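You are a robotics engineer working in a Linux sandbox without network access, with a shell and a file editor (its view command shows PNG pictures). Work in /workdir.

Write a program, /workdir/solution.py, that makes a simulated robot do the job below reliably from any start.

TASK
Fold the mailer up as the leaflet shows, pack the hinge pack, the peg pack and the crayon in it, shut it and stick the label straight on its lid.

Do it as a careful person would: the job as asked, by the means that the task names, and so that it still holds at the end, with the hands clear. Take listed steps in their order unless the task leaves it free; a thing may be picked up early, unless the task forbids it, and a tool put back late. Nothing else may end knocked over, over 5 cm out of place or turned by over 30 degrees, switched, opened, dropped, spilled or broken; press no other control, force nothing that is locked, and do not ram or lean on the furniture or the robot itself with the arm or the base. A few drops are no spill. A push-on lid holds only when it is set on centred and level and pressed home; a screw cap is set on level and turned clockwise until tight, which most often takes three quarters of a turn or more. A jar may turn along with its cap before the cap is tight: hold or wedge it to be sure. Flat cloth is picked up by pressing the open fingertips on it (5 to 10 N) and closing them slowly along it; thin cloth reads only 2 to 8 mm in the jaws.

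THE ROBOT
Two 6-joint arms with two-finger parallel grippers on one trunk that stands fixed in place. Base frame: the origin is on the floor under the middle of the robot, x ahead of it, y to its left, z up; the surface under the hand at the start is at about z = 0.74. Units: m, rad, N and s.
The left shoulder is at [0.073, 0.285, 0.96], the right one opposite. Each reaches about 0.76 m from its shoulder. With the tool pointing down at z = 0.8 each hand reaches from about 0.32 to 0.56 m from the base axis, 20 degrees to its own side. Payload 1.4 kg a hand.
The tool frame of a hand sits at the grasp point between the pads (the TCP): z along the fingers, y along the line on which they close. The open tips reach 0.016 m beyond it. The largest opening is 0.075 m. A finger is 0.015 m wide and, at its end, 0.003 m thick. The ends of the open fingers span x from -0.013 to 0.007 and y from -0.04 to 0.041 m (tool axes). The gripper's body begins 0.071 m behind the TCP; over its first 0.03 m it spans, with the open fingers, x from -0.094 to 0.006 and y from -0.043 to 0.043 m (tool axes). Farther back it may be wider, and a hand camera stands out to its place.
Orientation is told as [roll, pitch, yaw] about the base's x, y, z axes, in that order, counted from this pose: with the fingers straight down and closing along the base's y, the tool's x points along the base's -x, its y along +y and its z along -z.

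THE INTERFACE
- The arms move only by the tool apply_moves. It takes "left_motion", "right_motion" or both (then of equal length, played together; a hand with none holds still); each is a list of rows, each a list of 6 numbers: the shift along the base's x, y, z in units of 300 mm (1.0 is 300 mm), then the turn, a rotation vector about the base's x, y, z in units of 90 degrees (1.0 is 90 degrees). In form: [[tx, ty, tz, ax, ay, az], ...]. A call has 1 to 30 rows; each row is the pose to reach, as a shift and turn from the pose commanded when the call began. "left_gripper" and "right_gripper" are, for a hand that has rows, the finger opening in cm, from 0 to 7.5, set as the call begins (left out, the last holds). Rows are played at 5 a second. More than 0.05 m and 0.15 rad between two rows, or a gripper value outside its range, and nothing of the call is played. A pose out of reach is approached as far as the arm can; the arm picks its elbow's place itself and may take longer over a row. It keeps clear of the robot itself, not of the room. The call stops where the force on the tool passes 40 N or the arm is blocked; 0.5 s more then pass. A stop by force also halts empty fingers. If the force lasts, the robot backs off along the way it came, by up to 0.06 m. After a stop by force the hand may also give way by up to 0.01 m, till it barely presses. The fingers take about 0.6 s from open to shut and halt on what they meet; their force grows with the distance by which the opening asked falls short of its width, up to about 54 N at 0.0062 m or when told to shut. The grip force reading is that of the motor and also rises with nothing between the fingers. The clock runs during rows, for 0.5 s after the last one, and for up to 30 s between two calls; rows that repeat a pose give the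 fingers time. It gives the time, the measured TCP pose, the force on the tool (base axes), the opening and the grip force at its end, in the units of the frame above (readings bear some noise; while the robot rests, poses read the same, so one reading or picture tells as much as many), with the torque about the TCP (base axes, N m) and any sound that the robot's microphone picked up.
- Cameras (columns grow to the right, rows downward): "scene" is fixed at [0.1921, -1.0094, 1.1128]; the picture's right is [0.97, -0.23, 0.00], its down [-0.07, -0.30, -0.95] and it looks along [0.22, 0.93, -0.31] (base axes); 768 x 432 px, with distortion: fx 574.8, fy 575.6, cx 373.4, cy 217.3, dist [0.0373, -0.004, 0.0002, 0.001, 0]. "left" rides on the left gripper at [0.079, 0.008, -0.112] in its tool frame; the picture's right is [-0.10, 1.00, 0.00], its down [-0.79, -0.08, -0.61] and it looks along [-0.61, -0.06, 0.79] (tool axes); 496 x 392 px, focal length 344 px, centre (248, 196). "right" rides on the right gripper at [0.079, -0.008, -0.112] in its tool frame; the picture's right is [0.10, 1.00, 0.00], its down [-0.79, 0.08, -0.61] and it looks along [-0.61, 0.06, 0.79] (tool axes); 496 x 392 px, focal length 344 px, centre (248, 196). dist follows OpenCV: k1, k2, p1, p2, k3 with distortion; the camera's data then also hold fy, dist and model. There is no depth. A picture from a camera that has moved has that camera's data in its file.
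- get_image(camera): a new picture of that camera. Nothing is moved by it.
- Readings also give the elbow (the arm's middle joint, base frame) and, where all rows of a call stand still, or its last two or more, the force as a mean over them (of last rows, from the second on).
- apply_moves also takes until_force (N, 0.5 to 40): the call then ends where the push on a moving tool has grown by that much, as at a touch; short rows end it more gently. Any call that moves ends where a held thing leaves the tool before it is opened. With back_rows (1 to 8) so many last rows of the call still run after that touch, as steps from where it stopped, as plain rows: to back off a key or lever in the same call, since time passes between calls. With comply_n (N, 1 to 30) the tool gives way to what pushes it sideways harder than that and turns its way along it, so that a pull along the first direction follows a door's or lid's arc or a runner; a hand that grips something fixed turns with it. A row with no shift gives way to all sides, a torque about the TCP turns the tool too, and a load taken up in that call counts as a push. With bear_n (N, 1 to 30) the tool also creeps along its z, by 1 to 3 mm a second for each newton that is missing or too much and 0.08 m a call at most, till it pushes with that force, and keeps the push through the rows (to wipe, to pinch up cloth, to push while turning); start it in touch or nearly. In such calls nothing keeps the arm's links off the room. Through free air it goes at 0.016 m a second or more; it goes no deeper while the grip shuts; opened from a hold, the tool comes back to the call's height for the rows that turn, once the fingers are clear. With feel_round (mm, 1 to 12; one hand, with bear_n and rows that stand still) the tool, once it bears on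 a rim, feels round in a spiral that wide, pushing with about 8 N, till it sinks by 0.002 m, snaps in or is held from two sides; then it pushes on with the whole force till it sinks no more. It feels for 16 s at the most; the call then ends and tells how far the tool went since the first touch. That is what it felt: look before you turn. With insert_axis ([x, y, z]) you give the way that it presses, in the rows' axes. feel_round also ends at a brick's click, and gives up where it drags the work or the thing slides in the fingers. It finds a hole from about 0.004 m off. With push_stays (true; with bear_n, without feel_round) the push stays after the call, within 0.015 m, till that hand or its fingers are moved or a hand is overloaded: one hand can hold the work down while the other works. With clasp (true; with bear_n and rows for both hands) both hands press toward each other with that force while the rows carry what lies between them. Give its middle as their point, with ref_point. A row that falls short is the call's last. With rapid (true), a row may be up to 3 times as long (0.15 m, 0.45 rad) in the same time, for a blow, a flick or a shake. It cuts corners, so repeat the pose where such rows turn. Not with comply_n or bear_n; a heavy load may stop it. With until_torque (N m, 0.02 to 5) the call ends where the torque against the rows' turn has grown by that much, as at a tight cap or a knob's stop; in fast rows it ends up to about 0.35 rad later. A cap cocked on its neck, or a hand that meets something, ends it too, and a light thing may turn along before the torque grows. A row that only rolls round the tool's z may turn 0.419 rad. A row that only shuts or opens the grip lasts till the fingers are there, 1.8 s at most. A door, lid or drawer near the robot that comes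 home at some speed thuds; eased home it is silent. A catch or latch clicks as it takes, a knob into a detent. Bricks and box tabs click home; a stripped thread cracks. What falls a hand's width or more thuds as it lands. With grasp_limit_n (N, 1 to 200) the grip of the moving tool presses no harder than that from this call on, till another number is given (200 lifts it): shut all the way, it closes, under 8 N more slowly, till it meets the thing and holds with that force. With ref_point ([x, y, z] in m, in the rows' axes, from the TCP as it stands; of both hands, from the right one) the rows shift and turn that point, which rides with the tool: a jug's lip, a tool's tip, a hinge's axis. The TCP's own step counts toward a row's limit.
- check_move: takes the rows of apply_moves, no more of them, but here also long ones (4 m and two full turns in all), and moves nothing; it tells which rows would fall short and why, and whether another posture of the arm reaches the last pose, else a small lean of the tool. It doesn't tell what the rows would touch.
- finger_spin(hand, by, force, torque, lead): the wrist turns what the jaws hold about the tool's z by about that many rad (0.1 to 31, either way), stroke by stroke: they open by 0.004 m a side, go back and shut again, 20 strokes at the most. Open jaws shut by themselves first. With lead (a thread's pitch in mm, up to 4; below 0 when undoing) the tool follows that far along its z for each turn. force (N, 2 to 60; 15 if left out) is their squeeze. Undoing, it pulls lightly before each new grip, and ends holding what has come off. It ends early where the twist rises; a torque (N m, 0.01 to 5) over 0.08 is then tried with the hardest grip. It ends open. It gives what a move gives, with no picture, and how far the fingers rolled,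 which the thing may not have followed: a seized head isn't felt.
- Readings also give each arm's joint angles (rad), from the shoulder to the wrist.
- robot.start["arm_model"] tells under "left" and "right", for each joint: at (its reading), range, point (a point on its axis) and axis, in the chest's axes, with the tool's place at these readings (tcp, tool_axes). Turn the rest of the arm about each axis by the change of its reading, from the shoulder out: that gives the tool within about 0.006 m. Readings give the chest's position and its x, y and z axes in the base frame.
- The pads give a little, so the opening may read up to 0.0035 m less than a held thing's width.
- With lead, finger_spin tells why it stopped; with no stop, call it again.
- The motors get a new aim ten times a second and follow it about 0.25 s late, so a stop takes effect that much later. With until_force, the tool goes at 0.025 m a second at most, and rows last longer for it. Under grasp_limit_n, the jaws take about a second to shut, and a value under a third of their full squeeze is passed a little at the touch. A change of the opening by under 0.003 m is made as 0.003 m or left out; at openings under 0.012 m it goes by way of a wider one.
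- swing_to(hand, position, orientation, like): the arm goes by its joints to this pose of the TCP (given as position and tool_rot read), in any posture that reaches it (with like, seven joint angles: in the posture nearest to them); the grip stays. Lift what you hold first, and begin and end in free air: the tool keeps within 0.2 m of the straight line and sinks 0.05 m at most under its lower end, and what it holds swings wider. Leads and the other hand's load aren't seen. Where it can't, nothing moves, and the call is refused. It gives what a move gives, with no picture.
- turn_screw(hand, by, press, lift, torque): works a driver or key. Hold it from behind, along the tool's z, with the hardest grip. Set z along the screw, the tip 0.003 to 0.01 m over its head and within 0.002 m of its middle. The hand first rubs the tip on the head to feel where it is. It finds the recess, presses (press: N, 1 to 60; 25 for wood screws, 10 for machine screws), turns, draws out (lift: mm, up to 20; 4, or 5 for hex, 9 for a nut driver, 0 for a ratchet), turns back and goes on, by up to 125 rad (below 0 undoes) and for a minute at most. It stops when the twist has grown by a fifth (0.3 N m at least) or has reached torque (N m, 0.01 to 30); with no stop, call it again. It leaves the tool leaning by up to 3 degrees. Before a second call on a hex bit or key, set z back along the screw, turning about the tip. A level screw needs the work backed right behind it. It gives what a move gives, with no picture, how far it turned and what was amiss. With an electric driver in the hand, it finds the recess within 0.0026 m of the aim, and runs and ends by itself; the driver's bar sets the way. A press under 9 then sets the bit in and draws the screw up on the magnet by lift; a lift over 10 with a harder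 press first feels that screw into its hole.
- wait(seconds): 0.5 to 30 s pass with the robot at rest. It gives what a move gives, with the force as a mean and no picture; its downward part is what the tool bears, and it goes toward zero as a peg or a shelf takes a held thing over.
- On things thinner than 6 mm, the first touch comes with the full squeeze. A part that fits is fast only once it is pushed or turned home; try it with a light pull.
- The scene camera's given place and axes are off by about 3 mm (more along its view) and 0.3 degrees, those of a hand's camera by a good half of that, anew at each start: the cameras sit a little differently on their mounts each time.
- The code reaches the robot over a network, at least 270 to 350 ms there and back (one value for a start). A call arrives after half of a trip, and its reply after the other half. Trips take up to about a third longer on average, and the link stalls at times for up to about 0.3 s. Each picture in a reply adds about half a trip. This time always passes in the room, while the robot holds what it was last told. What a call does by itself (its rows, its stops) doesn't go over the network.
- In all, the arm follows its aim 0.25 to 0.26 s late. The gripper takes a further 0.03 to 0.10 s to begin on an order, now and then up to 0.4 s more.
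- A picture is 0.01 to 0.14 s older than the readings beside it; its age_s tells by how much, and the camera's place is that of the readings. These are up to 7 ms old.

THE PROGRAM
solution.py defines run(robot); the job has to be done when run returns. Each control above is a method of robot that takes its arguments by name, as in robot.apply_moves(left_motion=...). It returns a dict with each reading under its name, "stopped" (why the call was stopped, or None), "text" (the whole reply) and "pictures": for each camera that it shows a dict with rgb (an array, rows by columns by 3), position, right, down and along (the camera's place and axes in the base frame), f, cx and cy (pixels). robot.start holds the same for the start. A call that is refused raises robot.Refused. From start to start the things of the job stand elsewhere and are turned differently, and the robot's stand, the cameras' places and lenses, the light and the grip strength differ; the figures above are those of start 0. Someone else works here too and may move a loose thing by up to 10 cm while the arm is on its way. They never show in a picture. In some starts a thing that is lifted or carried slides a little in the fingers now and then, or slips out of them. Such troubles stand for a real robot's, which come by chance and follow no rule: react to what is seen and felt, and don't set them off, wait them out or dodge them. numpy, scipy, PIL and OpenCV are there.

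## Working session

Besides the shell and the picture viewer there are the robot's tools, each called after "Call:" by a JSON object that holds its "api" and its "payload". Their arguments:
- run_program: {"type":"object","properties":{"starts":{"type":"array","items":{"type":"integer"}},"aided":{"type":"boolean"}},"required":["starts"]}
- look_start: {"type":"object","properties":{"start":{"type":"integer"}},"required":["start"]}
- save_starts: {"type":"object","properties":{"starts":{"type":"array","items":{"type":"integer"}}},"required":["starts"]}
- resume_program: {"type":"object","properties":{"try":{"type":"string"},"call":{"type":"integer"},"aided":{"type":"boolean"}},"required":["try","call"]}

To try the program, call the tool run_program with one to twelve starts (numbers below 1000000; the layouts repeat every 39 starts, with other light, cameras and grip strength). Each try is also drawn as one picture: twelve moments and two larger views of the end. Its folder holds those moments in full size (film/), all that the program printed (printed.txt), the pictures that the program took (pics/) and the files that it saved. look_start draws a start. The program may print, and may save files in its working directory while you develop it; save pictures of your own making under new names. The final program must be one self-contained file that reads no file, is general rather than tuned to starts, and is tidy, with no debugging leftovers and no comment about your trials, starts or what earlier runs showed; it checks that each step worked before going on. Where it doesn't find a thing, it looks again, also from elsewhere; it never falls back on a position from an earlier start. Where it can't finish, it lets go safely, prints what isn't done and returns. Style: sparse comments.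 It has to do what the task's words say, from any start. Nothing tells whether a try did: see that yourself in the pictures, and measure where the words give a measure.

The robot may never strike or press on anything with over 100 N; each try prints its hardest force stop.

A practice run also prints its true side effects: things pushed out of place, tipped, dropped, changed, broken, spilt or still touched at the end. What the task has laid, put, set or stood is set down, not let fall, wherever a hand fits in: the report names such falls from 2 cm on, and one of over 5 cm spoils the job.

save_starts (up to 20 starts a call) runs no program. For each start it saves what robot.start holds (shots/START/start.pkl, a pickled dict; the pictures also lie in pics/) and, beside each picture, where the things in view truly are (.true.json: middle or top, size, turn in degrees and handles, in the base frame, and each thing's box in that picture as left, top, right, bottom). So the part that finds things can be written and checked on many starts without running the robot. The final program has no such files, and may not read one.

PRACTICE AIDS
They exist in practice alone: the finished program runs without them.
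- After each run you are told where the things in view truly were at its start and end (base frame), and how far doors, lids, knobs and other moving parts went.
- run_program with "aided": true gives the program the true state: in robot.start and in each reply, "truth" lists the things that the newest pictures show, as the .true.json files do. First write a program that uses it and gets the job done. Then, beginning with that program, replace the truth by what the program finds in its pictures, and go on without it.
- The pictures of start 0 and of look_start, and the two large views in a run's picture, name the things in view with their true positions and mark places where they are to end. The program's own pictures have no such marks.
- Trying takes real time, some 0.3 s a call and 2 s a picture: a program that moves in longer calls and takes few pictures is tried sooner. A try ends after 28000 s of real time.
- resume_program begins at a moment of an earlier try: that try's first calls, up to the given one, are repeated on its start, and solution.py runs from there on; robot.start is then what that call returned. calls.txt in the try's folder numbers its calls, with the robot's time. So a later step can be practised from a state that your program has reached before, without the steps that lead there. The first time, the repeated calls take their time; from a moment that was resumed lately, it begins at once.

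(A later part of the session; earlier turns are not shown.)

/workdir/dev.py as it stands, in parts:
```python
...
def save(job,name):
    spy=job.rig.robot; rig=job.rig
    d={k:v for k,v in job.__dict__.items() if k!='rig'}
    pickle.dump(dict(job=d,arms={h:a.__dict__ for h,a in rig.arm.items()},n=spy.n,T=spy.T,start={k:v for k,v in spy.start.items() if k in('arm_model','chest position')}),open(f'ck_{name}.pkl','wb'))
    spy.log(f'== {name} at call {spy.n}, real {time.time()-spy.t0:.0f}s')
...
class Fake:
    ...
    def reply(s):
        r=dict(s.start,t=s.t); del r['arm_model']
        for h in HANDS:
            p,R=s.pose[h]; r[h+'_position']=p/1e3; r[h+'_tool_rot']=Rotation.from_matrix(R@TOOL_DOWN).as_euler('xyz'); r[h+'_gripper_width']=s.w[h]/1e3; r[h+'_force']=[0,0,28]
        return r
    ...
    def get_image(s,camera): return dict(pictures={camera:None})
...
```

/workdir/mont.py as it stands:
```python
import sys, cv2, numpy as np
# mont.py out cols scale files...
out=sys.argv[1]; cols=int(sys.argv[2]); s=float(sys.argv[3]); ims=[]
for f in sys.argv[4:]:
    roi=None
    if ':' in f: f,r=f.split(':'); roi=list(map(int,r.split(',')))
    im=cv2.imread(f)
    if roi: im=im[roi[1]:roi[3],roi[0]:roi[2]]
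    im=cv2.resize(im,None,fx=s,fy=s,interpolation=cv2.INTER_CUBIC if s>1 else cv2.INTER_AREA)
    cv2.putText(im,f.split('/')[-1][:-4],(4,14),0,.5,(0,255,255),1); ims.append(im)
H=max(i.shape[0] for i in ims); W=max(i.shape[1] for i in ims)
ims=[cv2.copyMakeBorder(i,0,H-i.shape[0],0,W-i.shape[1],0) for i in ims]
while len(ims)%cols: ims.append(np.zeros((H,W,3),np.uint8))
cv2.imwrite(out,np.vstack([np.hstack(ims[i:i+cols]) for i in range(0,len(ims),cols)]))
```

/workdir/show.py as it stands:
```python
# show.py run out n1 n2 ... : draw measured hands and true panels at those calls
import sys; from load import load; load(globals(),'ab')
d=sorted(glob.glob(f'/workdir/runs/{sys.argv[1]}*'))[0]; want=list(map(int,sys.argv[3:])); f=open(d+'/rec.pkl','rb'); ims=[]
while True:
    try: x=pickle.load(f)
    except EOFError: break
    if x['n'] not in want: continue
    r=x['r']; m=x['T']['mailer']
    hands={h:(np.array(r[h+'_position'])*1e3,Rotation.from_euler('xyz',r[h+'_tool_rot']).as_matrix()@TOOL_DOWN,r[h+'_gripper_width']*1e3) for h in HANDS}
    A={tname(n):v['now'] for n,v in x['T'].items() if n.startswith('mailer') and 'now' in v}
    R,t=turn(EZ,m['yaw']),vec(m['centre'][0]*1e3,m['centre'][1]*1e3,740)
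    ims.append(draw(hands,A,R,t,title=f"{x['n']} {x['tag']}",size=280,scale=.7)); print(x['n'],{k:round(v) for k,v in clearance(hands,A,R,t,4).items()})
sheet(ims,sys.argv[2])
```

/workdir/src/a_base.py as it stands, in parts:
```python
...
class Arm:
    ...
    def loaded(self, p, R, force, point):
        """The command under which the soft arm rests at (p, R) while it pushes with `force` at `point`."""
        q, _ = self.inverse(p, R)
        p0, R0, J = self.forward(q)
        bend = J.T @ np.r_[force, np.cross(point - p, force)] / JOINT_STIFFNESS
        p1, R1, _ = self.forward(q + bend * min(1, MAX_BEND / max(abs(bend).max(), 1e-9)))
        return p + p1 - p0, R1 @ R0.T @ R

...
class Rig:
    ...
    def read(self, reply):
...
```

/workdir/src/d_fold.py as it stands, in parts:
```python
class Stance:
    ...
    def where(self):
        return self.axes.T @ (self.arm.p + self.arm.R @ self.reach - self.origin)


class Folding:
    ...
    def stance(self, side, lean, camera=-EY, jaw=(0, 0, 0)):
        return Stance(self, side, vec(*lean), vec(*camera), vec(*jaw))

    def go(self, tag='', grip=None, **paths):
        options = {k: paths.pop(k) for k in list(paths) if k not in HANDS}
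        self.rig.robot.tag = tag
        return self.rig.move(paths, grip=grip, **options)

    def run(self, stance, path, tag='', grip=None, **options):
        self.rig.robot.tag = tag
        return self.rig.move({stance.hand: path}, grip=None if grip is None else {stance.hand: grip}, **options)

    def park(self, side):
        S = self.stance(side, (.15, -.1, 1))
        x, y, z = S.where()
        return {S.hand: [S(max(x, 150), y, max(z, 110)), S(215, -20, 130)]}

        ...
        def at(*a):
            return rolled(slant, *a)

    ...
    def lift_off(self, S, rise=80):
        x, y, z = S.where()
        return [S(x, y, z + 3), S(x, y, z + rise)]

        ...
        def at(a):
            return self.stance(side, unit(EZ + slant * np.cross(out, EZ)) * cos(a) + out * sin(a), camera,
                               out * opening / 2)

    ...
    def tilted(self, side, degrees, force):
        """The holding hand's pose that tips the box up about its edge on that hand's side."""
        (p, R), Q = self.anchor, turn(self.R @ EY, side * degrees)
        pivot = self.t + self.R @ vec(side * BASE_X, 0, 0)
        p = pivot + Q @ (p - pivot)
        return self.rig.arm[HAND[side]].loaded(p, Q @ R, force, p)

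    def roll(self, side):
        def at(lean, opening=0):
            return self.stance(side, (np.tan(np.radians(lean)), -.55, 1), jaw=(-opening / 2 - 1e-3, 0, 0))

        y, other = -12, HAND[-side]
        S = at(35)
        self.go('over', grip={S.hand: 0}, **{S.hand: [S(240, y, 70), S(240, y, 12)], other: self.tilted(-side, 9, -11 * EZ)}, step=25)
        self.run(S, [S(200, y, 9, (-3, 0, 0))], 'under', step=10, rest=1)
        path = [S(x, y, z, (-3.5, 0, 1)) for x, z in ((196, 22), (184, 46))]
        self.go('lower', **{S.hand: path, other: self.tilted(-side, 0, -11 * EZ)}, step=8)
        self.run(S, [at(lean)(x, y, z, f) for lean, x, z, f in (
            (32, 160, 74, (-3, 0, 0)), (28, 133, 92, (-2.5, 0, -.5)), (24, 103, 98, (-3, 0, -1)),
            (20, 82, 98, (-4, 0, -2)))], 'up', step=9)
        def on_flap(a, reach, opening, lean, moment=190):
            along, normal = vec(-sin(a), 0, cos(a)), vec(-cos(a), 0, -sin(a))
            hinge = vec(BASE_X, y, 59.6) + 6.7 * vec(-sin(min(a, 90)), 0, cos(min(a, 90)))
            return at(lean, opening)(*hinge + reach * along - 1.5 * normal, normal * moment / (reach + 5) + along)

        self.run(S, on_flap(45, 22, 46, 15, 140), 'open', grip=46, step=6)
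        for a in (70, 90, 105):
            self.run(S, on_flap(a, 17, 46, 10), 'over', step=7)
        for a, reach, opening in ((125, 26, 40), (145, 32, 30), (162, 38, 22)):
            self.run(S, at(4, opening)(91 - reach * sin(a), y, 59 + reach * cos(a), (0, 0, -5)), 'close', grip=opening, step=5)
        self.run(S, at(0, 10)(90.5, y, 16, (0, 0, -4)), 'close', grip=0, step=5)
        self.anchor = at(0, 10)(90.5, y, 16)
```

View /workdir/v/a.png

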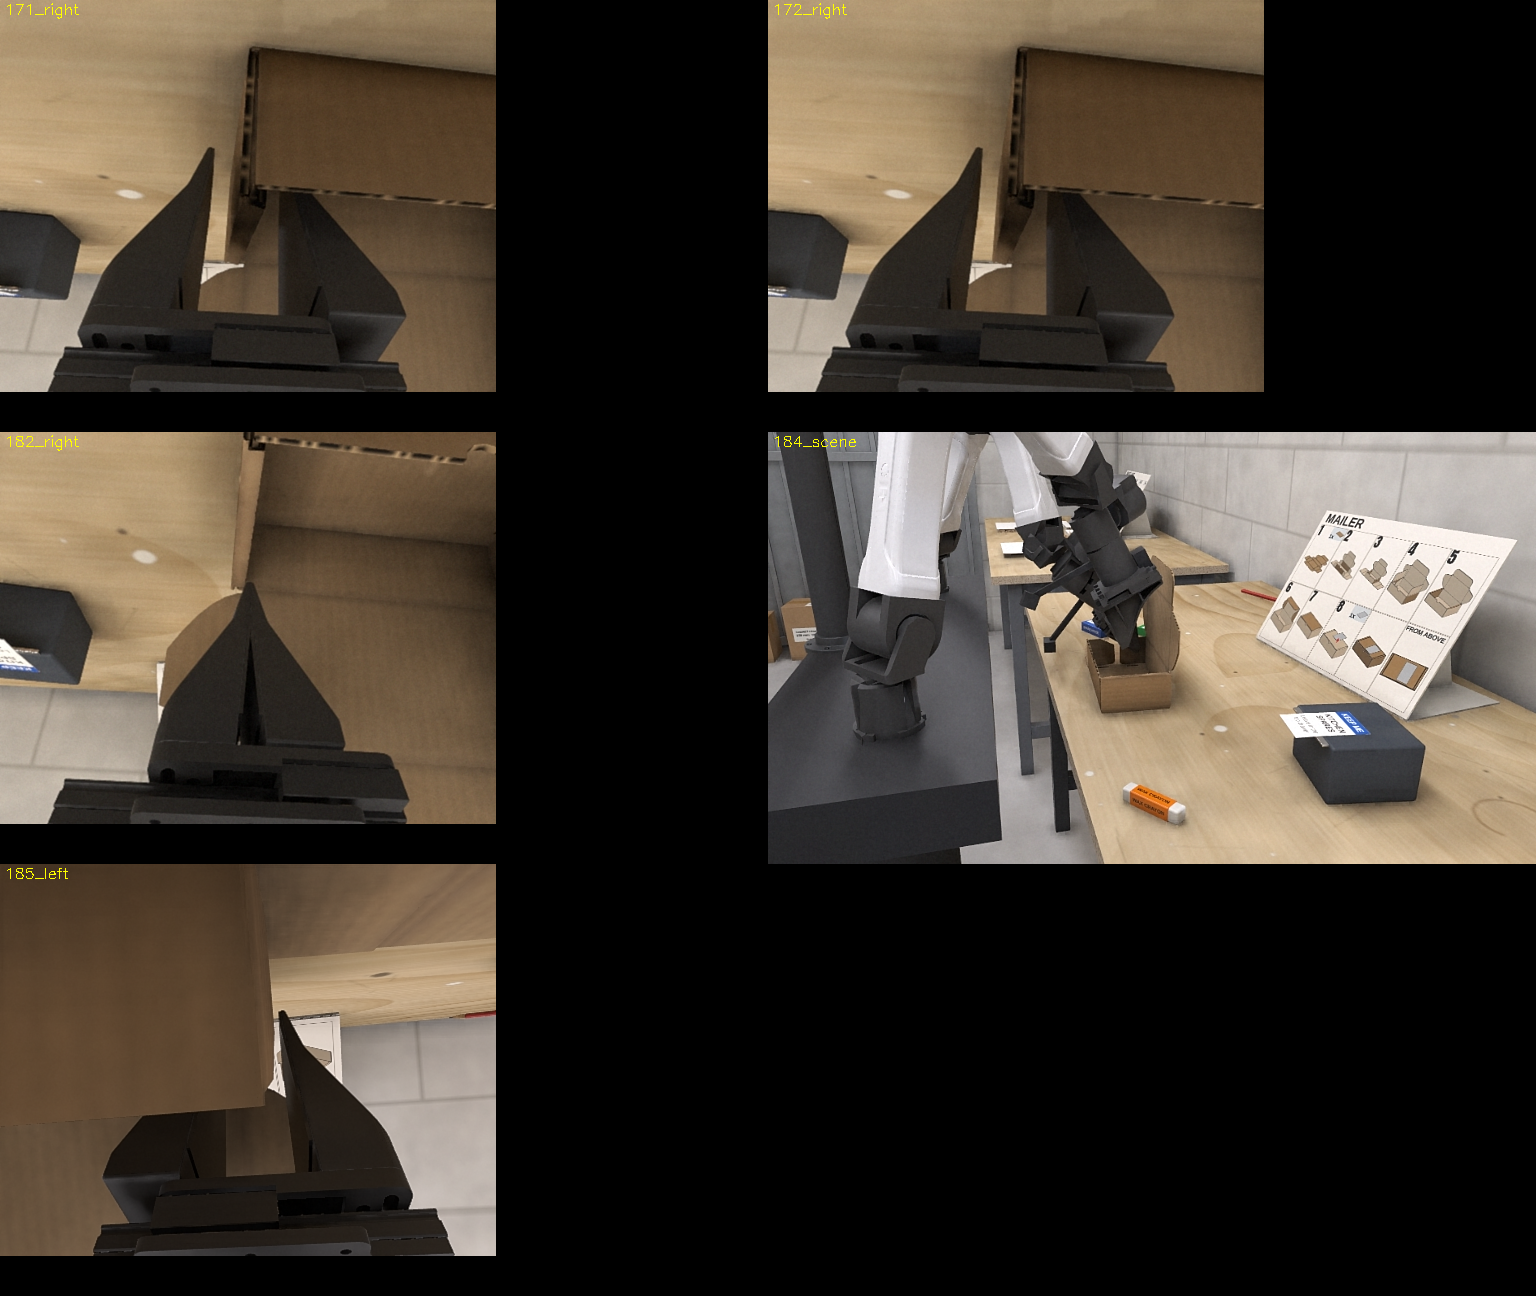

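```bash
cd /workdir
python3 - <<'E'
s=open('src/d_fold.py').read()
old=s[s.index("        self.run(S, at(0, 10)(90.5, y, 16, (0, 0, -4)), 'close', grip=0, step=5)"):]
new='''        self.run(S, at(0, 11)(90, y, 22, (0, 0, -4)), 'close', grip=11, step=5)
        self.run(S, at(0, 11)(90, y, 6, (0, 0, -6)), 'slide', step=6, rest=1)
        S = at(0)
        self.run(S, [S(95, y, 14), S(95, y, 78)], 'off', grip=17, step=20)

    def seat(self, side):
        """Presses the rolled wall down until both its tabs have clicked into their slots."""
        S, y, clicks = self.stance(side, (0, -.45, 1)), -8, 0
        self.run(S, S(93, y, 74), 'shut', grip=0, rest=2)
        self.run(S, S(93, y, 60), 'land', step=7, rest=1)
        for force in (10, 17):
            self.run(S, S(93, y, 61, -force * EZ), 'seat', step=9, rest=2)
            clicks += self.rig.reply.get('heard', '').count('click')
        self.run(S, self.lift_off(S, 20), 'off', step=15)
        return clicks

    def hold_wall(self, side, y=-10):
        S = self.stance(side, (0, -.55, 1))
        self.run(S, S(95, y, 80), 'over', grip=28, grasp_limit_n=200)
        self.run(S, S(95, y, 28), 'down', step=20, rest=1)
        self.run(S, S.arm.aim, 'pinch', grip=0, grasp_limit_n=25)
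        self.anchor = S(95, y, 28)
        return S
'''
s=s.replace(old,new)
open('src/d_fold.py','w').write(s)
E
cat > exp.py <<'E'
class Exp(Folding): pass
RESUME=('035_start25','pressed',147)
def script(j):
    r=j.rig.robot; r.get_image(camera='right'); j.R,j.t=r.box()
    H=j.hold_wall(1)
    L=j.stance(-1,(0,-.9,1)); x,y,z=L.where()
    j.run(L,[L(x,y-30,z+60),L(x+60,y-50,z+70)],'away')
    j.roll(-1); r.get_image(camera='left')
    r.log('clicks',j.seat(-1)); r.get_image(camera='left')
    j.run(H,[H.arm.aim,H.arm.aim,H(95,-10,90)],'off',grip=25,grasp_limit_n=200)
    j.go('park',**j.park(-1),**j.park(1)); r.get_image(camera='scene')
    save(j,'box')
E
tail -2 runs/035_start25/calls.txt
```

```text
146 343.1 s get_image
147 343.6 s get_image
```

Call:
{"api": "resume_program", "payload": {"try": "035_start25", "call": 147, "aided": true}}

```text
start 25: the program ran to its end; ended at 396 s after 29 calls; force stops 0; side effects: none; picture: runs/036_start25/film.png
truly, at the start (base frame, m): mailer middle [0.401, -0.025, 0.741], turned -102.0 degrees; hinge pack middle [0.4, 0.317, 0.75], turned -66.0 degrees; mailer inside top [0.405, -0.026, 0.743], turned -102.0 degrees; peg pack middle [0.509, 0.283, 0.749], turned 38.0 degrees; crayon middle [0.332, -0.349, 0.749], turned -53.0 degrees; label middle [0.552, -0.335, 0.815], turned -100.0 degrees; mailer right wall top middle [0.368, -0.182, 0.741], turned to 0.0 degrees (shut 90.0, open 0.0); mailer right inner wall middle [0.361, -0.213, 0.741], turned to 0.0 degrees (shut 90.0, open 0.0); mailer left front ear middle [0.346, 0.108, 0.741], turned to -0.0 degrees (shut 90.0, open 0.0); mailer right outer wall middle [0.375, -0.15, 0.741], turned to -0.0 degrees (shut 90.0, open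 0.0); mailer right back ear middle [0.456, -0.158, 0.741], turned to 0.0 degrees (shut 90.0, open 0.0); mailer right front ear middle [0.297, -0.124, 0.741], turned to -0.0 degrees (shut 90.0, open 0.0); mailer left outer wall middle [0.428, 0.099, 0.741], turned to -0.0 degrees (shut 90.0, open 0.0); mailer left wall top middle [0.435, 0.131, 0.741], turned to 0.0 degrees (shut 90.0, open 0.0); mailer front wall middle [0.32, -0.008, 0.741], turned to 0.0 degrees (shut 90.0, open 0.0); mailer left inner wall middle [0.441, 0.162, 0.741], turned to 0.0 degrees (shut 90.0, open 0.0)
truly, at the end (base frame, m): mailer middle [0.387, 0.016, 0.741], turned -94.0 degrees; hinge pack middle [0.4, 0.317, 0.75], turned -66.0 degrees; mailer inside top [0.391, 0.016, 0.743], turned -94.0 degrees; peg pack middle [0.509, 0.283, 0.749], turned 38.0 degrees; crayon middle [0.332, -0.349, 0.749], turned -53.0 degrees; label middle [0.552, -0.335, 0.815], turned -100.0 degrees; mailer left inner wall middle [0.395, 0.137, 0.81], turned to 36.5 degrees (shut 90.0, open 0.0); mailer left wall top middle [0.397, 0.156, 0.785], turned to 50.1 degrees (shut 90.0, open 0.0); mailer left lid wing middle [0.451, 0.12, 0.853], turned to 0.1 degrees (shut 90.0, open 0.0); mailer right lid wing middle [0.436, -0.096, 0.853], turned to 0.1 degrees (shut 90.0, open 0.0); mailer left outer wall middle [0.395, 0.135, 0.762], turned to 43.9 degrees (shut 90.0, open 0.0); mailer left front ear middle [0.362, 0.115, 0.77], turned to 83.9 degrees (shut 90.0, open 0.0); mailer right wall top middle [0.381, -0.079, 0.799], turned to 92.4 degrees (shut 90.0, open 0.0); mailer left back ear middle [0.424, 0.11, 0.769], turned to 86.8 degrees (shut 90.0, open 0.0); mailer right outer wall middle [0.381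, -0.082, 0.771], turned to 89.5 degrees (shut 90.0, open 0.0); mailer right front ear middle [0.35, -0.077, 0.77], turned to 89.5 degrees (shut 90.0, open 0.0)
truly, parts that move: mailer right wall top turns from 90 (shut) to 0 (open) degrees: 0 at the start, 0 to 94 on the way, 92.4 at the end; mailer right inner wall turns from 90 (shut) to 0 (open) degrees: 0 at the start, 0 to 105.1 on the way, 86.9 at the end; mailer left front ear turns from 90 (shut) to 0 (open) degrees: -0 at the start, -0 to 90 on the way, 83.9 at the end; mailer right outer wall turns from 90 (shut) to 0 (open) degrees: -0 at the start, -0 to 90.4 on the way, 89.5 at the end; mailer right back ear turns from 90 (shut) to 0 (open) degrees: 0 at the start, 0 to 0 on the way, 0 at the end; mailer right front ear turns from 90 (shut) to 0 (open) degrees: -0 at the start, -0 to 90 on the way, 89.5 at the end; mailer left outer wall turns from 90 (shut) to 0 (open) degrees: -0 at the start, -0 to 90.4 on the way, 43.9 at the end; mailer left wall top turns from 90 (shut) to 0 (open) degrees: 0 at the start, -9 to 98.2 on the way, 50.1 at the end
```

```bash
cd /workdir && ./lg 036 1 300; python3 mont.py v/a.png 2 .8 runs/036_start25/pics/*.png
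```

```text
/workdir/runs/036_start25
148 img right M385,5,-94 tR=93 iR=86 feL=84 oR=90 beR?=90 feR=89 F?=88 beL=87 B=89
149 over t346 R(93,-8,86) d(-2,2,6) F(-0,-0,0) g28  M385,5,-94 tR=93 iR=86 feL=84 oR=90 beR?=90 feR=89 F?=88 beL=87 B=89
150 down t347 R(92,-9,34) d(-3,1,6) F(-1,0,0) g28  M385,5,-94 tR=93 iR=86 feL=84 oR=90 beR?=90 feR=89 F=88 beL=87 B?=89
151 pinch t349 R(94,-9,33) d(-1,1,5) F(-0,1,0) g9  M385,12,-94 tR=93 iR=88 feL=84 oR=90 beR?=90 feR=90 F?=88 beL=87 B=89
152 away t351 L(-154,-10,95) d(2,0,0) F(2,2,-1) g25  M385,12,-94 tR=93 iR=88 feL=84 oR=90 beR?=90 feR=90 F=88 beL=87 B?=89
153 over t354 L(-241,-12,13) d(-1,0,1) F(1,-1,1) g0 R(100,-9,32) d(-26,34,33) F(-1,-2,12) g9  M385,11,-94t8 tR=93 iR=88 feL?=84 oR=90 beR?=90 feR=90 F=88 beL?=87 B=89
154 under t356 L(-215,-12,2) d(-25,5,-9) F(-7,-0,0) g0  M386,9,-94t9 tR=93 iR=87 feL?=84 oR=90 beR?=90 feR=90 oL=3 tL=-9 F=88 iL=-9 beL?=87 B=89
155 lower t358 L(-181,-9,47) d(-9,5,-5) F(-3,-0,0) g0 R(100,-7,32) d(-17,32,31) F(1,-2,13) g9  M388,5,-94 tR=94 iR=87 feL=84 oR=90 beR?=90 feR=90 oL=28 tL=13 F=88 iL=12 beL=87 B?=89
156 up t362 L(-76,-15,97) d(-8,2,-1) F(-2,-1,0) g0  M388,5,-94 tR=94 iR=87 feL=90 oR=90 beR?=90 feR=90 oL=90 tL=20 F=88 iL=13 beL?=87 B?=89
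157 open t364 L(-83,-13,81) d(5,7,9) F(1,0,2) g46  M388,5,-94 tR=94 iR=87 feL=90 oR=90 beR?=90 feR=90 oL=90 tL=42 F?=88 iL=13 beL=90 B?=89
158 over t366 L(-87,-20,58) d(11,17,13) F(1,0,2) g46  M388,5,-94 tR=94 iR=87 feL=90 oR=90 beR?=90 feR=90 oL=90 tL=70 F?=88 iL=12 beL=90 B?=89
159 over t368 L(-96,-22,48) d(16,21,17) F(-0,0,2) g46  M388,5,-94 tR=94 iR=87 feL=89 oR=90 beR?=90 feR=90 oL=82 tL=93 F?=88 iL=13 beL=89 B?=89
160 over t369 L(-97,-22,45) d(26,24,21) F(1,0,7) g46  M388,5,-94 tR=94 iR=87 feL=89 oR=90 beR?=90 feR=90 oL=83 tL=88 F?=88 iL=22 beL=89 B?=89
161 close t371 L(-88,-18,37) d(13,11,10) F(0,-2,2) g40  M388,5,-94 tR=94 iR=87 feL=89 oR=90 beR?=90 feR=90 oL=84 tL=77 F=88 iL=49 beL=89 B?=89
162 close t373 L(-89,-19,26) d(10,10,9) F(-0,-1,4) g30  M388,5,-94 tR=94 iR=87 feL=89 oR=90 beR?=90 feR=90 oL=89 tL=98 F=88 iL=46 beL=89 B?=89
163 close t374 L(-94,-18,22) d(7,11,15) F(-0,0,5) g20  M388,5,-94 tR=94 iR=87 feL=89 oR=90 beR?=90 feR=90 oL=89 tL=98 F=88 iL=62 beL=89 B?=89
164 close t375 L(-93,-18,22) d(10,7,12) F(-4,-4,8) g19  M388,5,-94 tR=94 iR=87 feL=89 oR=90 beR?=90 feR=90 oL=89 tL=95 F=88 iL=66 beL=89 B?=89
165 slide t377 L(-93,-19,21) d(13,13,32) F(-5,-8,23) g19  M388,5,-94 tR=94 iR=87 feL=89 oR=90 beR?=90 feR=90 oL=89 tL=94 F=88 iL=68 beL=89 B?=89
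166 off t380 L(-100,-19,71) d(-5,-7,-7) F(-1,-1,-0) g17 stopped in row 6 (left hand): the held thing left the tool; the commanded pose is now the  stopped in row 6 (left hand): the held thing left the tool; the commanded pose is now the measured one M390,19,-94t2 tR=94 iR=86 feL=86 oR=90 beR?=90 feR
167 img left M390,18,-94t2 tR=94 iR=86 feL=86 oR=90 beR?=90 feR=90 oL=60 tL=64 F?=88 iL=45 beL=87 B?=89
168 shut t383 L(-92,-9,76) d(1,-1,2) F(-1,-1,0) g0  M389,18,-94t2 tR=94 iR=86 feL=85 oR=90 beR?=90 feR=90 oL=55 tL=63 F?=88 iL=45 beL=87 B?=89
169 land t384 L(-92,-6,65) d(1,2,5) F(-0,-1,1) g0  M389,18,-94t1 tR=94 iR=86 feL=85 oR=90 beR?=90 feR=90 oL=53 tL=69 F?=88 iL=50 beL=87 B?=89
170 seat t386 L(-92,-10,59) d(16,27,25) F(-0,-2,10) g0  M387,16,-94 tR=94 iR=87 feL=86 oR=90 beR?=90 feR=90 oL=54 tL=60 F?=88 iL=59 beL=87 B?=89
171 seat t388 L(-92,-10,58) d(27,47,40) F(1,0,16) g0  M387,16,-94 tR=94 iR=87 feL=89 oR=90 beR?=90 feR=90 oL=55 tL=52 F?=88 iL=68 beL=88 B?=89
172 off t391 L(-92,-12,76) d(0,-1,-2) F(-1,-1,0) g0  M387,16,-94 tR=94 iR=87 feL=85 oR=90 beR?=90 feR=90 oL=53 tL=60 F?=88 iL=44 beL=87 B?=89
clicks 0
173 img left M387,16,-94 tR=94 iR=87 feL=85 oR=90 beR?=90 feR=90 oL=50 tL=55 F?=88 iL=40 beL=87 B?=89
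174 off t393 R(99,-13,87) d(4,-3,-3) F(0,0,-1) g25  M387,16,-94 tR=92 iR=87 feL=85 oR=90 beR?=90 feR=90 oL=50 tL=55 F?=88 iL=40 beL?=87 B?=89
175 park t395 L(-214,-18,129) d(1,2,-1) F(0,0,-1) g0 R(217,-20,127) d(2,-0,-3) F(-1,1,0) g25  M387,16,-94 tR=92 iR?=87 feL=84 oR=90 beR?=90 feR=90 oL=44 tL=50 F?=88 iL=36 beL=87 B?=89
176 img scene M387,16,-94 tR=92 iR?=87 feL=84 oR=90 beR?=90 feR=90 oL=44 tL=50 F?=88 iL=36 beL=87 B?=89
== box at call 176, real 136s
```

```bash
cd /workdir && ./lg 033 | tail -18 | cut -c1-200; ./lg 028 | tail -25 | cut -c1-200; python3 show.py 036 v/b.png 157 158 159 160 162 164
```

```text
92 img scene M385,-3,-92 feL=84 beR=87 feR=84 F=80 beL=89 B=90
93 more t253 L(-97,39,23) d(18,39,38) F(-1,-2,10) g2  M385,-3,-92 feL=84 beR=87 feR=84 F=80 beL=89 B=89
== raised at call 93, real 389s
94 over t257 L(-102,39,22) d(20,47,43) F(-0,-2,8) g2 R(239,-11,14) d(-1,1,2) F(0,-0,1) g0  M385,-2,-92t8 feL=84 beR?=87 feR?=84 oL=8 F?=80 beL=88 B=89
95 under t259 R(204,-17,5) d(13,-2,-7) F(4,-1,1) g0  M386,3,-93t8 feL=84 beR?=87 feR?=84 oL=8 F?=80 beL=90 B=90
96 lower t261 L(-101,41,23) d(16,45,41) F(-2,0,8) g2 R(177,-16,48) d(4,-3,-5) F(2,-0,-2) g0  M386,4,-93 tR=11 iR=10 feL=84 oR=28 beR?=87 feR=84 F?=80 beL=91 B=89
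97 up t265 R(76,-17,97) d(7,-0,-3) F(1,-1,1) g0  M384,5,-95 tR=14 iR=12 feL=84 oR=90 beR?=87 feR=90 F?=80 beL=93 B?=89
98 open t267 R(82,-13,83) d(-7,6,9) F(1,-1,3) g46  M381,8,-97 tR=34 iR=13 feL=84 oR=90 beR=90 feR=90 F?=80 beL=95 B?=89
99 over t269 R(85,-14,64) d(-14,19,17) F(-1,1,3) g46  M381,8,-97 tR=56 iR=14 feL=84 oR=90 beR=90 feR=90 F?=80 beL=95 B?=89
100 over t271 R(94,-15,53) d(-21,25,21) F(-0,-1,6) g46  M381,8,-97 tR=84 iR=14 feL=84 oR=82 beR=89 feR=87 F?=80 beL=95 B?=89
101 over t272 R(95,-15,50) d(-33,28,26) F(-1,-2,8) g46  M381,8,-97 tR=78 iR=27 feL=84 oR=82 beR=89 feR=88 F?=80 beL=95 B?=89
102 close t274 R(84,-12,42) d(-18,16,14) F(-1,0,4) g40  M381,7,-97 tR=66 iR=58 feL=84 oR=84 beR=89 feR=88 F?=80 beL=95 B?=89
103 close t276 R(84,-12,30) d(-16,15,13) F(-0,1,2) g30  M381,7,-97 tR=80 iR=66 feL=84 oR=88 beR=89 feR=89 F?=80 beL=95 B?=89
104 close t277 R(86,-12,20) d(-16,15,12) F(-2,0,1) g22  M381,7,-97 tR=80 iR=83 feL=84 oR=89 beR=89 feR=89 F?=80 beL=95 B?=89
105 close t278 R(93,-9,20) d(-11,15,14) F(-0,-2,7) g9  M382,4,-95 tR=71 iR=109 feL=84 oR=90 beR=90 feR=90 F?=80 beL=93 B?=89
106 img right M382,4,-95 tR=71 iR=109 feL=84 oR=90 beR=90 feR=90 F?=80 beL=93 B?=89
== right at call 106, real 444s
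107 open t281 R(103,-5,12) d(-9,10,7) F(-1,1,1) g30  M382,4,-95 tR=71 iR=99 feL=84 oR=89 beR=89 feR=89 F?=80 beL=93 B?=89
78 pinch t199 L(-99,68,34) d(-3,-1,3) F(-2,-2,0) g2  M388,-6,-94 feL=84 beR=87 feR=84 F=79 beL=91 B=20
79 raise t205 L(-98,40,26) d(8,24,20) F(1,6,-0) g2  M387,-5,-93 feL=84 beR=87 feR=84 F=79 beL=90 B=67
80 ease t207 L(-100,56,34) d(-4,-3,0) F(-2,-2,-1) g2  M386,-5,-93 feL=84 beR=87 feR=84 F=79 beL=91 B=37
81 off t209 L(-96,58,72) d(0,-3,-4) F(-2,-2,-0) g32  M387,-5,-93 feL=84 beR=87 feR=84 F=79 beL=87 B=31
   first 0 36.48
82 over t211 L(-95,59,78) d(0,-2,2) F(-0,-3,-0) g32  M387,-5,-93 feL=84 beR=87 feR=84 F=79 beL=87 B=31
83 down t212 L(-95,61,38) d(0,-0,4) F(-1,-3,-0) g32  M387,-5,-93 feL=84 beR=87 feR=84 F=79 beL=87 B=31
84 pinch t214 L(-99,61,38) d(-3,-0,4) F(0,1,2) g2  M387,-5,-93 feL=84 beR=87 feR=84 F=78 beL=92 B=30
85 raise t217 L(-99,33,25) d(8,26,23) F(1,6,1) g2  M386,-5,-93 feL=84 beR=87 feR=84 F=78 beL=90 B=79
86 press t219 L(-99,32,24) d(18,40,38) F(1,3,6) g2  M386,-5,-93 feL=84 beR=87 feR=84 F=78 beL=89 B=79
87 img scene M386,-5,-93 feL=84 beR=87 feR=84 F=78 beL=89 B=79
88  t222 R(19,-13,59) d(-1,-3,-3) F(0,1,-1) g0  M386,-5,-93 feL=84 beR=87 feR=84 F=78 beL=90 B=79
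89 img scene M386,-5,-93 feL=84 beR=87 feR=84 F=78 beL=90 B=79
== raised at call 89, real 102s
90 over t226 L(-103,38,22) d(21,48,43) F(0,-0,9) g2 R(240,-12,12) d(-0,-0,0) F(1,0,2) g0  M387,-4,-93t8 feL=84 beR?=87 feR?=84 oL=8 F?=78 beL=89 B=80
91 under t228 R(203,-15,7) d(12,-0,-5) F(4,-0,0) g0  M388,1,-94t8 feL=84 beR?=87 feR?=84 oL=8 F?=78 beL=90 B=80
92 lower t231 L(-102,39,23) d(17,45,41) F(-1,-0,10) g2 R(177,-16,47) d(4,-4,-6) F(1,-1,-3) g0  M388,2,-94t1 tR=10 iR=9 feL=84 oR=27 beR?=87 feR=84 F?=78 beL=92 B=80
93 up t235 R(77,-17,97) d(9,-1,-3) F(1,-1,0) g0  M386,3,-95t1 tR=12 iR=10 feL=84 oR=91 beR?=87 feR=95 F?=78 beL=93 B?=80
94 open t237 R(83,-17,79) d(-6,6,9) F(1,-1,2) g58  M382,7,-98 tR=34 iR=13 feL=84 oR=93 beR=105 feR=102 F?=78 beL=95 B?=80
95 over t239 R(85,-17,36) d(-13,12,12) F(0,-1,3) g58  M382,7,-98 tR=68 iR=54 feL=84 oR=90 beR=93 feR=95 F?=78 beL=95 B?=80
96 close t241 R(78,-16,27) d(-12,9,10) F(-0,-2,3) g42  M382,7,-97 tR=66 iR=71 feL=84 oR=88 beR=89 feR=89 F?=78 beL=94 B?=80
97 close t242 R(82,-13,22) d(-15,11,12) F(-0,-0,3) g28  M383,6,-97 tR=63 iR=90 feL=84 oR=88 beR=89 feR=89 F?=78 beL=94 B?=80
98 close t243 R(92,-8,19) d(-12,16,13) F(0,1,3) g9  M385,3,-95 tR=61 iR=118 feL=84 oR=90 beR=90 feR=90 F?=78 beL=92 B?=80
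99 img scene M385,3,-95 tR=60 iR?=118 feL=84 oR=90 beR=90 feR=90 F?=78 beL=92 B=80
== right at call 99, real 163s
157 {'l.tip-/iL': -1, 'r.tip+/oR': 0, 'r.tip+/tR': -1, 'r.tip+/iR': -1, 'r.tip+/feR': -1, 'r.fin+/oR': 1, 'r.fin+/tR': -1, 'r.fin+/iR': -1, 'r.fin+/feR': -1}
158 {'l.tip-/iL': -1, 'r.tip+/oR': 0, 'r.tip+/tR': -1, 'r.tip+/iR': -1, 'r.tip+/feR': -1, 'r.fin+/oR': 1, 'r.fin+/tR': -1, 'r.fin+/iR': -1, 'r.fin+/feR': -1}
159 {'l.tip-/iL': -1, 'r.tip+/oR': 1, 'r.tip+/tR': -1, 'r.tip+/iR': -1, 'r.tip+/feR': -1, 'r.fin+/oR': 1, 'r.fin+/tR': -1, 'r.fin+/iR': -1, 'r.fin+/feR': -1}
160 {'l.tip-/iL': -1, 'r.tip+/oR': 1, 'r.tip+/tR': -1, 'r.tip+/iR': -1, 'r.tip+/feR': -1, 'r.fin+/oR': 1, 'r.fin+/tR': -1, 'r.fin+/iR': -1, 'r.fin+/feR': -1}
162 {'l.tip-/iL': -1, 'l.fin-/iL': 4, 'l.tip+/oL': 3, 'l.fin+/oL': 4, 'r.tip+/oR': 1, 'r.tip+/tR': -1, 'r.tip+/iR': -1, 'r.tip+/feR': -1, 'r.fin+/oR': 1, 'r.fin+/tR': -1, 'r.fin+/iR': -1, 'r.fin+/feR': -1}
164 {'l.tip-/iL': -1, 'l.fin-/iL': 0, 'l.tip+/oL': 2, 'l.fin+/oL': 2, 'l.fin+/tL': 3, 'r.tip+/oR': 0, 'r.tip+/tR': -1, 'r.tip+/iR': -1, 'r.tip+/feR': -1, 'r.fin+/oR': 1, 'r.fin+/tR': -1, 'r.fin+/iR': -1, 'r.fin+/feR': -1}
```

View /workdir/v/a.png

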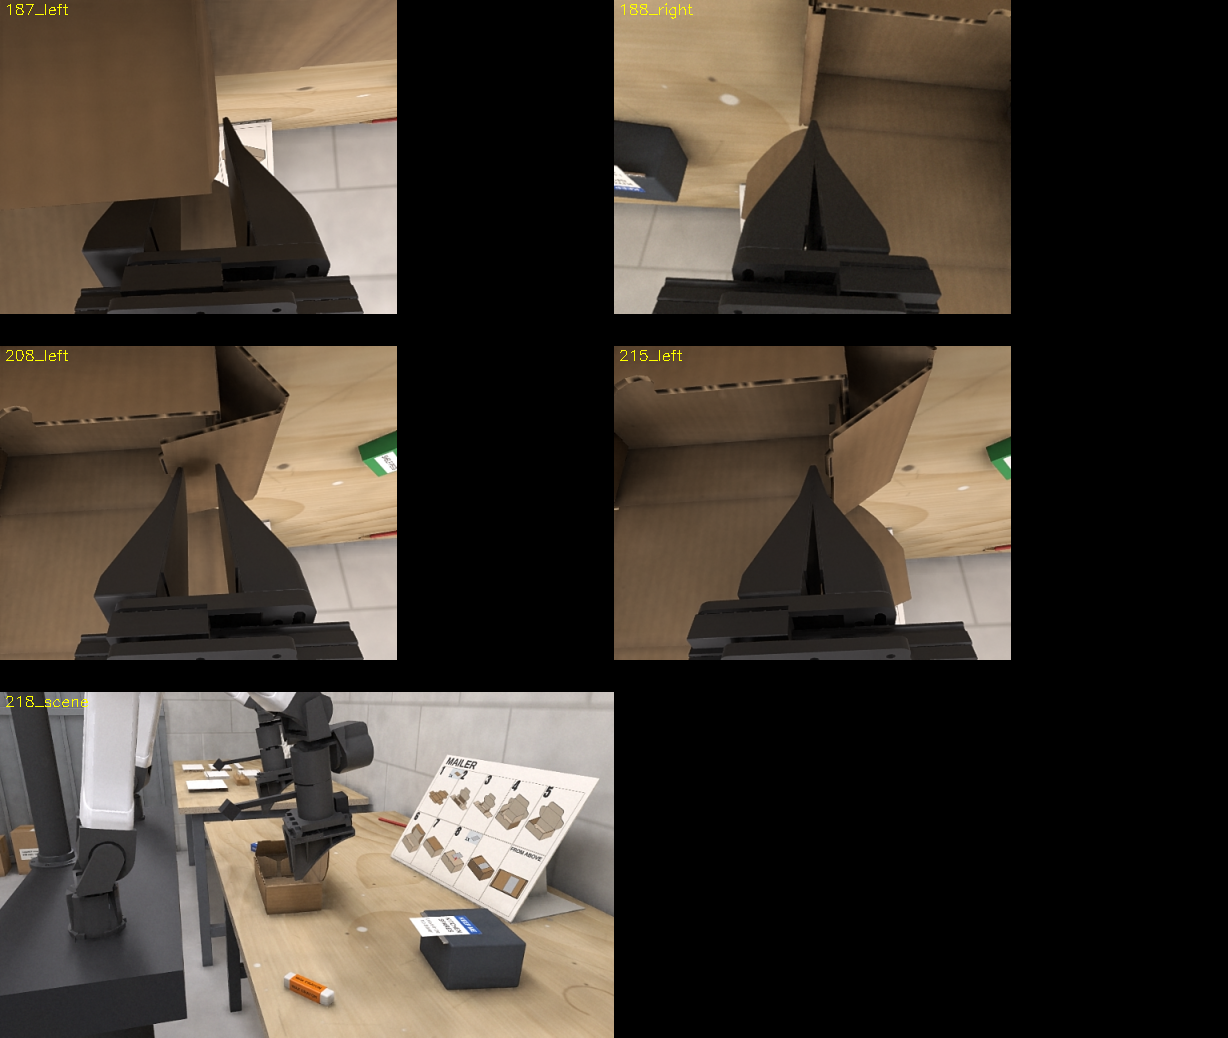

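```bash
cd /workdir
python3 - <<'E'
s=open('src/d_fold.py').read()
a=s.index("        for a in (70, 90, 105):"); b=s.index("        S = at(0)\n")
new='''        self.run(S, [on_flap(a, 20, 46, 10) for a in (70, 90, 105)], 'over', step=7)
        self.run(S, [at(4, 42)(66, y, 42, (0, 0, -5)), at(0, 42)(62, y, 20, (0, 0, -3))], 'down', grip=42, step=6, rest=1)
        for opening, z in ((30, 22), (20, 25), (11, 27)):
            self.run(S, at(0, opening)(101 - opening, y, z), 'close', grip=opening, step=2)
        self.run(S, at(0, 11)(90, y, 6, (0, 0, -6)), 'slide', step=6, rest=1)
'''
s=s[:a]+new+s[b:]
s=s.replace("return self.rig.arm[HAND[side]].loaded(p, Q @ R, force, p)","return self.rig.arm[HAND[side]].loaded(p, Q @ R, force, p if degrees else (p + self.t) / 2)")
open('src/d_fold.py','w').write(s)
E
```

```text
(no output)
```

Call:
{"api": "resume_program", "payload": {"try": "035_start25", "call": 147, "aided": true}}

```text
start 25: the program ran to its end; ended at 396 s after 27 calls; force stops 0; side effects: none; picture: runs/037_start25/film.png
truly, at the start (base frame, m): mailer middle [0.401, -0.025, 0.741], turned -102.0 degrees; hinge pack middle [0.4, 0.317, 0.75], turned -66.0 degrees; mailer inside top [0.405, -0.026, 0.743], turned -102.0 degrees; peg pack middle [0.509, 0.283, 0.749], turned 38.0 degrees; crayon middle [0.332, -0.349, 0.749], turned -53.0 degrees; label middle [0.552, -0.335, 0.815], turned -100.0 degrees; mailer right wall top middle [0.368, -0.182, 0.741], turned to 0.0 degrees (shut 90.0, open 0.0); mailer right inner wall middle [0.361, -0.213, 0.741], turned to 0.0 degrees (shut 90.0, open 0.0); mailer left front ear middle [0.346, 0.108, 0.741], turned to -0.0 degrees (shut 90.0, open 0.0); mailer right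 outer wall middle [0.375, -0.15, 0.741], turned to -0.0 degrees (shut 90.0, open 0.0); mailer right back ear middle [0.456, -0.158, 0.741], turned to 0.0 degrees (shut 90.0, open 0.0); mailer right front ear middle [0.297, -0.124, 0.741], turned to -0.0 degrees (shut 90.0, open 0.0); mailer left outer wall middle [0.428, 0.099, 0.741], turned to -0.0 degrees (shut 90.0, open 0.0); mailer left wall top middle [0.435, 0.131, 0.741], turned to 0.0 degrees (shut 90.0, open 0.0); mailer front wall middle [0.32, -0.008, 0.741], turned to 0.0 degrees (shut 90.0, open 0.0); mailer left inner wall middle [0.441, 0.162, 0.741], turned to 0.0 degrees (shut 90.0, open 0.0)
truly, at the end (base frame, m): mailer middle [0.376, -0.009, 0.741], turned -95.0 degrees; hinge pack middle [0.4, 0.317, 0.75], turned -66.0 degrees; mailer inside top [0.38, -0.009, 0.743], turned -95.0 degrees; peg pack middle [0.509, 0.283, 0.749], turned 38.0 degrees; crayon middle [0.332, -0.349, 0.749], turned -53.0 degrees; label middle [0.552, -0.335, 0.815], turned -100.0 degrees; mailer right lid wing middle [0.423, -0.122, 0.853], turned to 0.1 degrees (shut 90.0, open 0.0); mailer left wall top middle [0.388, 0.125, 0.79], turned to 53.8 degrees (shut 90.0, open 0.0); mailer right wall top middle [0.368, -0.104, 0.799], turned to 91.9 degrees (shut 90.0, open 0.0); mailer left lid wing middle [0.442, 0.094, 0.853], turned to 0.1 degrees (shut 90.0, open 0.0); mailer left inner wall middle [0.386, 0.097, 0.801], turned to 59.6 degrees (shut 90.0, open 0.0); mailer right outer wall middle [0.368, -0.107, 0.771], turned to 89.5 degrees (shut 90.0, open 0.0); mailer right inner wall middle [0.368, -0.1, 0.771], turned to 87.4 degrees (shut 90.0, open 0.0); mailer left outer wall middle [0.387, 0.107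, 0.764], turned to 50.5 degrees (shut 90.0, open 0.0); mailer left front ear middle [0.354, 0.09, 0.77], turned to 84.7 degrees (shut 90.0, open 0.0); mailer left back ear middle [0.416, 0.084, 0.77], turned to 86.7 degrees (shut 90.0, open 0.0)
truly, parts that move: mailer right wall top turns from 90 (shut) to 0 (open) degrees: 0 at the start, 0 to 94 on the way, 91.9 at the end; mailer right inner wall turns from 90 (shut) to 0 (open) degrees: 0 at the start, 0 to 87.6 on the way, 87.4 at the end; mailer left front ear turns from 90 (shut) to 0 (open) degrees: -0 at the start, -0 to 90 on the way, 84.7 at the end; mailer right outer wall turns from 90 (shut) to 0 (open) degrees: -0 at the start, -0 to 90.4 on the way, 89.5 at the end; mailer right back ear turns from 90 (shut) to 0 (open) degrees: 0 at the start, 0 to 0 on the way, 0 at the end; mailer right front ear turns from 90 (shut) to 0 (open) degrees: -0 at the start, -0 to 90 on the way, 89.4 at the end; mailer left outer wall turns from 90 (shut) to 0 (open) degrees: -0 at the start, -0.3 to 90.4 on the way, 50.5 at the end; mailer left wall top turns from 90 (shut) to 0 (open) degrees: 0 at the start, -4.3 to 98.8 on the way, 53.8 at the end
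```

```bash
cd /workdir && ./lg 037 7 300 | sed 's/tR=.*feR?\?=[0-9]* //'
```

```text
/workdir/runs/037_start25
154 under t356 L(-214,-11,3) d(-24,6,-8) F(-7,-0,1) g0  M387,7,-94t8 tL=-4 F=88 iL=-4 beL?=87 B=89
155 lower t358 L(-180,-10,47) d(-8,4,-5) F(-1,0,-0) g0 R(102,-7,32) d(-27,38,34) F(2,-2,13) g9  M388,4,-94 oL=29 tL=13 F=88 iL=12 beL?=87 B?=89
156 up t362 L(-77,-17,96) d(-9,1,-2) F(-3,-1,-0) g0  M388,4,-94 oL=90 tL=19 F?=88 iL=13 beL?=87 B?=89
157 open t364 L(-82,-14,81) d(6,7,9) F(-0,-0,2) g46  M388,4,-94 oL=90 tL=41 F?=88 iL=13 beL=90 B?=89
158 over t367 L(-94,-20,44) d(22,21,18) F(0,-2,5) g46  M388,4,-94 oL=83 tL=88 F?=88 iL=23 beL=89 B?=89
159 down t370 L(-84,-18,16) d(6,4,5) F(0,0,1) g42  M388,4,-94 oL=88 tL=97 F=88 iL=46 beL=89 B?=89
160 close t372 L(-87,-17,16) d(-1,-5,-6) F(1,-0,-2) g30  M388,4,-94 oL=90 tL=99 F=88 iL=54 beL=90 B?=89
161 close t374 L(-91,-18,18) d(-0,-6,-7) F(-0,1,-4) g22  M387,4,-93t1 oL=89 tL=92 F=88 iL=70 beL=89 B?=89
162 close t375 L(-95,-18,20) d(0,-6,-7) F(-0,0,-4) g12  M388,4,-93t1 oL=90 tL=70 F?=88 iL=106 beL=90 B?=89
163 slide t378 L(-97,-17,11) d(10,15,21) F(-2,-4,9) g12  M388,4,-93 oL=90 tL=70 F?=88 iL=107 beL=90 B?=89
164 off t380 L(-94,-13,77) d(1,-1,-1) F(1,0,-1) g17  M387,4,-93 oL=51 tL=55 F?=88 iL=60 beL=87 B?=89
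165 img left M387,4,-93 oL=51 tL=55 F?=88 iL=60 beL=87 B?=89
166 shut t382 L(-92,-8,76) d(1,0,2) F(-1,-1,-0) g0  M387,4,-93 oL=51 tL=55 F?=88 iL=60 beL=87 B?=89
167 land t384 L(-92,-8,63) d(1,0,3) F(-1,0,-0) g0  M387,4,-93 oL=51 tL=56 F?=88 iL=60 beL=87 B?=89
168 seat t386 L(-94,-12,58) d(13,24,23) F(0,0,9) g0  M387,4,-93 oL=50 tL=58 F?=88 iL=62 beL=87 B?=89
169 seat t388 L(-95,-13,57) d(24,45,38) F(0,-0,17) g0  M387,4,-93 oL=51 tL=54 F?=88 iL=67 beL=87 B?=89
170 off t390 L(-95,-15,73) d(0,-2,-4) F(-1,-0,-0) g0  M387,4,-93 oL=51 tL=54 F?=88 iL=60 beL=87 B?=89
clicks 0
171 img left M387,4,-93 oL=51 tL=54 F?=88 iL=60 beL=87 B?=89
172 off t393 R(95,-10,92) d(0,-0,2) F(0,-0,-0) g25  M377,-9,-95 oL=50 tL=54 F?=88 iL=60 beL=87 B?=89
173 park t395 L(-214,-18,129) d(1,2,-1) F(1,1,0) g0 R(214,-17,133) d(-1,3,3) F(-0,1,1) g25  M376,-9,-95 oL=50 tL=54 F?=88 iL=60 beL?=87 B?=89
174 img scene M376,-9,-95 oL=50 tL=54 F?=88 iL=60 beL?=87 B?=89
== box at call 174, real 107s
```

```bash
cd /workdir && python3 - <<'E'
s=open('src/d_fold.py').read()
a=s.index("        for opening, z in ((30, 22)"); b=s.index("        S = at(0)\n")
new='''        for opening, z in ((30, 22), (21, 25), (13, 27)):
            self.run(S, at(-3, opening)(101 - opening, y, z), 'close', grip=opening, step=2)
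        pull = self.tilted(-side, 0, -11 * EZ - 6 * side * self.R @ EX)
        self.go('flush', **{S.hand: at(-6, 13)(90, y, 22, (9, 0, 1)), other: pull}, step=10, rest=1)
        self.go('slide', grip={S.hand: 17}, **{S.hand: at(-6, 17)(90, y, 12, (9, 0, -8))}, step=6, rest=2)
        self.go('ease', **{S.hand: at(0, 17)(89, y, 14), other: self.tilted(-side, 0, -11 * EZ)}, step=14)
'''
s=s[:a]+new+s[b:]
open('src/d_fold.py','w').write(s)
E
```

```text
(no output)
```

Call:
{"api": "resume_program", "payload": {"try": "035_start25", "call": 147, "aided": true}}

```text
start 25: the program ran to its end; ended at 402 s after 29 calls; force stops 0; side effects: none; picture: runs/038_start25/film.png
truly, at the start (base frame, m): mailer middle [0.401, -0.025, 0.741], turned -102.0 degrees; hinge pack middle [0.4, 0.317, 0.75], turned -66.0 degrees; mailer inside top [0.405, -0.026, 0.743], turned -102.0 degrees; peg pack middle [0.509, 0.283, 0.749], turned 38.0 degrees; crayon middle [0.332, -0.349, 0.749], turned -53.0 degrees; label middle [0.552, -0.335, 0.815], turned -100.0 degrees; mailer right wall top middle [0.368, -0.182, 0.741], turned to 0.0 degrees (shut 90.0, open 0.0); mailer right inner wall middle [0.361, -0.213, 0.741], turned to 0.0 degrees (shut 90.0, open 0.0); mailer left front ear middle [0.346, 0.108, 0.741], turned to -0.0 degrees (shut 90.0, open 0.0); mailer right outer wall middle [0.375, -0.15, 0.741], turned to -0.0 degrees (shut 90.0, open 0.0); mailer right back ear middle [0.456, -0.158, 0.741], turned to 0.0 degrees (shut 90.0, open 0.0); mailer right front ear middle [0.297, -0.124, 0.741], turned to -0.0 degrees (shut 90.0, open 0.0); mailer left outer wall middle [0.428, 0.099, 0.741], turned to -0.0 degrees (shut 90.0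, open 0.0); mailer left wall top middle [0.435, 0.131, 0.741], turned to 0.0 degrees (shut 90.0, open 0.0); mailer front wall middle [0.32, -0.008, 0.741], turned to 0.0 degrees (shut 90.0, open 0.0); mailer left inner wall middle [0.441, 0.162, 0.741], turned to 0.0 degrees (shut 90.0, open 0.0)
truly, at the end (base frame, m): mailer middle [0.372, -0.011, 0.741], turned -96.0 degrees; hinge pack middle [0.4, 0.317, 0.75], turned -66.0 degrees; mailer inside top [0.376, -0.012, 0.743], turned -96.0 degrees; peg pack middle [0.509, 0.283, 0.749], turned 38.0 degrees; crayon middle [0.332, -0.349, 0.749], turned -53.0 degrees; label middle [0.552, -0.335, 0.815], turned -100.0 degrees; mailer right lid wing middle [0.416, -0.125, 0.853], turned to 0.1 degrees (shut 90.0, open 0.0); mailer right wall top middle [0.362, -0.106, 0.799], turned to 91.9 degrees (shut 90.0, open 0.0); mailer left lid wing middle [0.44, 0.09, 0.853], turned to 0.1 degrees (shut 90.0, open 0.0); mailer right outer wall middle [0.362, -0.109, 0.771], turned to 89.5 degrees (shut 90.0, open 0.0); mailer right inner wall middle [0.363, -0.102, 0.771], turned to 87.4 degrees (shut 90.0, open 0.0); mailer left wall top middle [0.383, 0.083, 0.801], turned to 69.7 degrees (shut 90.0, open 0.0); mailer left outer wall middle [0.383, 0.087, 0.771], turned to 89.8 degrees (shut 90.0, open 0.0); mailer left front ear middle [0.352, 0.087, 0.77], turned to 89.5 degrees (shut 90.0, open 0.0); mailer left inner wall middle [0.382, 0.079, 0.773], turned to 108.0 degrees (shut 90.0, open 0.0); mailer lid middle [0.428, -0.017, 0.852], turned to -0.3 degrees (shut 90.0, open 0.0)
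truly, parts that move: mailer right wall top turns from 90 (shut) to 0 (open) degrees: 0 at the start, 0 to 94 on the way, 91.9 at the end; mailer right inner wall turns from 90 (shut) to 0 (open) degrees: 0 at the start, 0 to 87.6 on the way, 87.4 at the end; mailer left front ear turns from 90 (shut) to 0 (open) degrees: -0 at the start, -0 to 90 on the way, 89.5 at the end; mailer right outer wall turns from 90 (shut) to 0 (open) degrees: -0 at the start, -0 to 90.4 on the way, 89.5 at the end; mailer right back ear turns from 90 (shut) to 0 (open) degrees: 0 at the start, 0 to 0 on the way, 0 at the end; mailer right front ear turns from 90 (shut) to 0 (open) degrees: -0 at the start, -0 to 90 on the way, 89.4 at the end; mailer left outer wall turns from 90 (shut) to 0 (open) degrees: -0 at the start, -0.4 to 90.4 on the way, 89.8 at the end; mailer left wall top turns from 90 (shut) to 0 (open) degrees: 0 at the start, -4.5 to 98.6 on the way, 69.7 at the end
```

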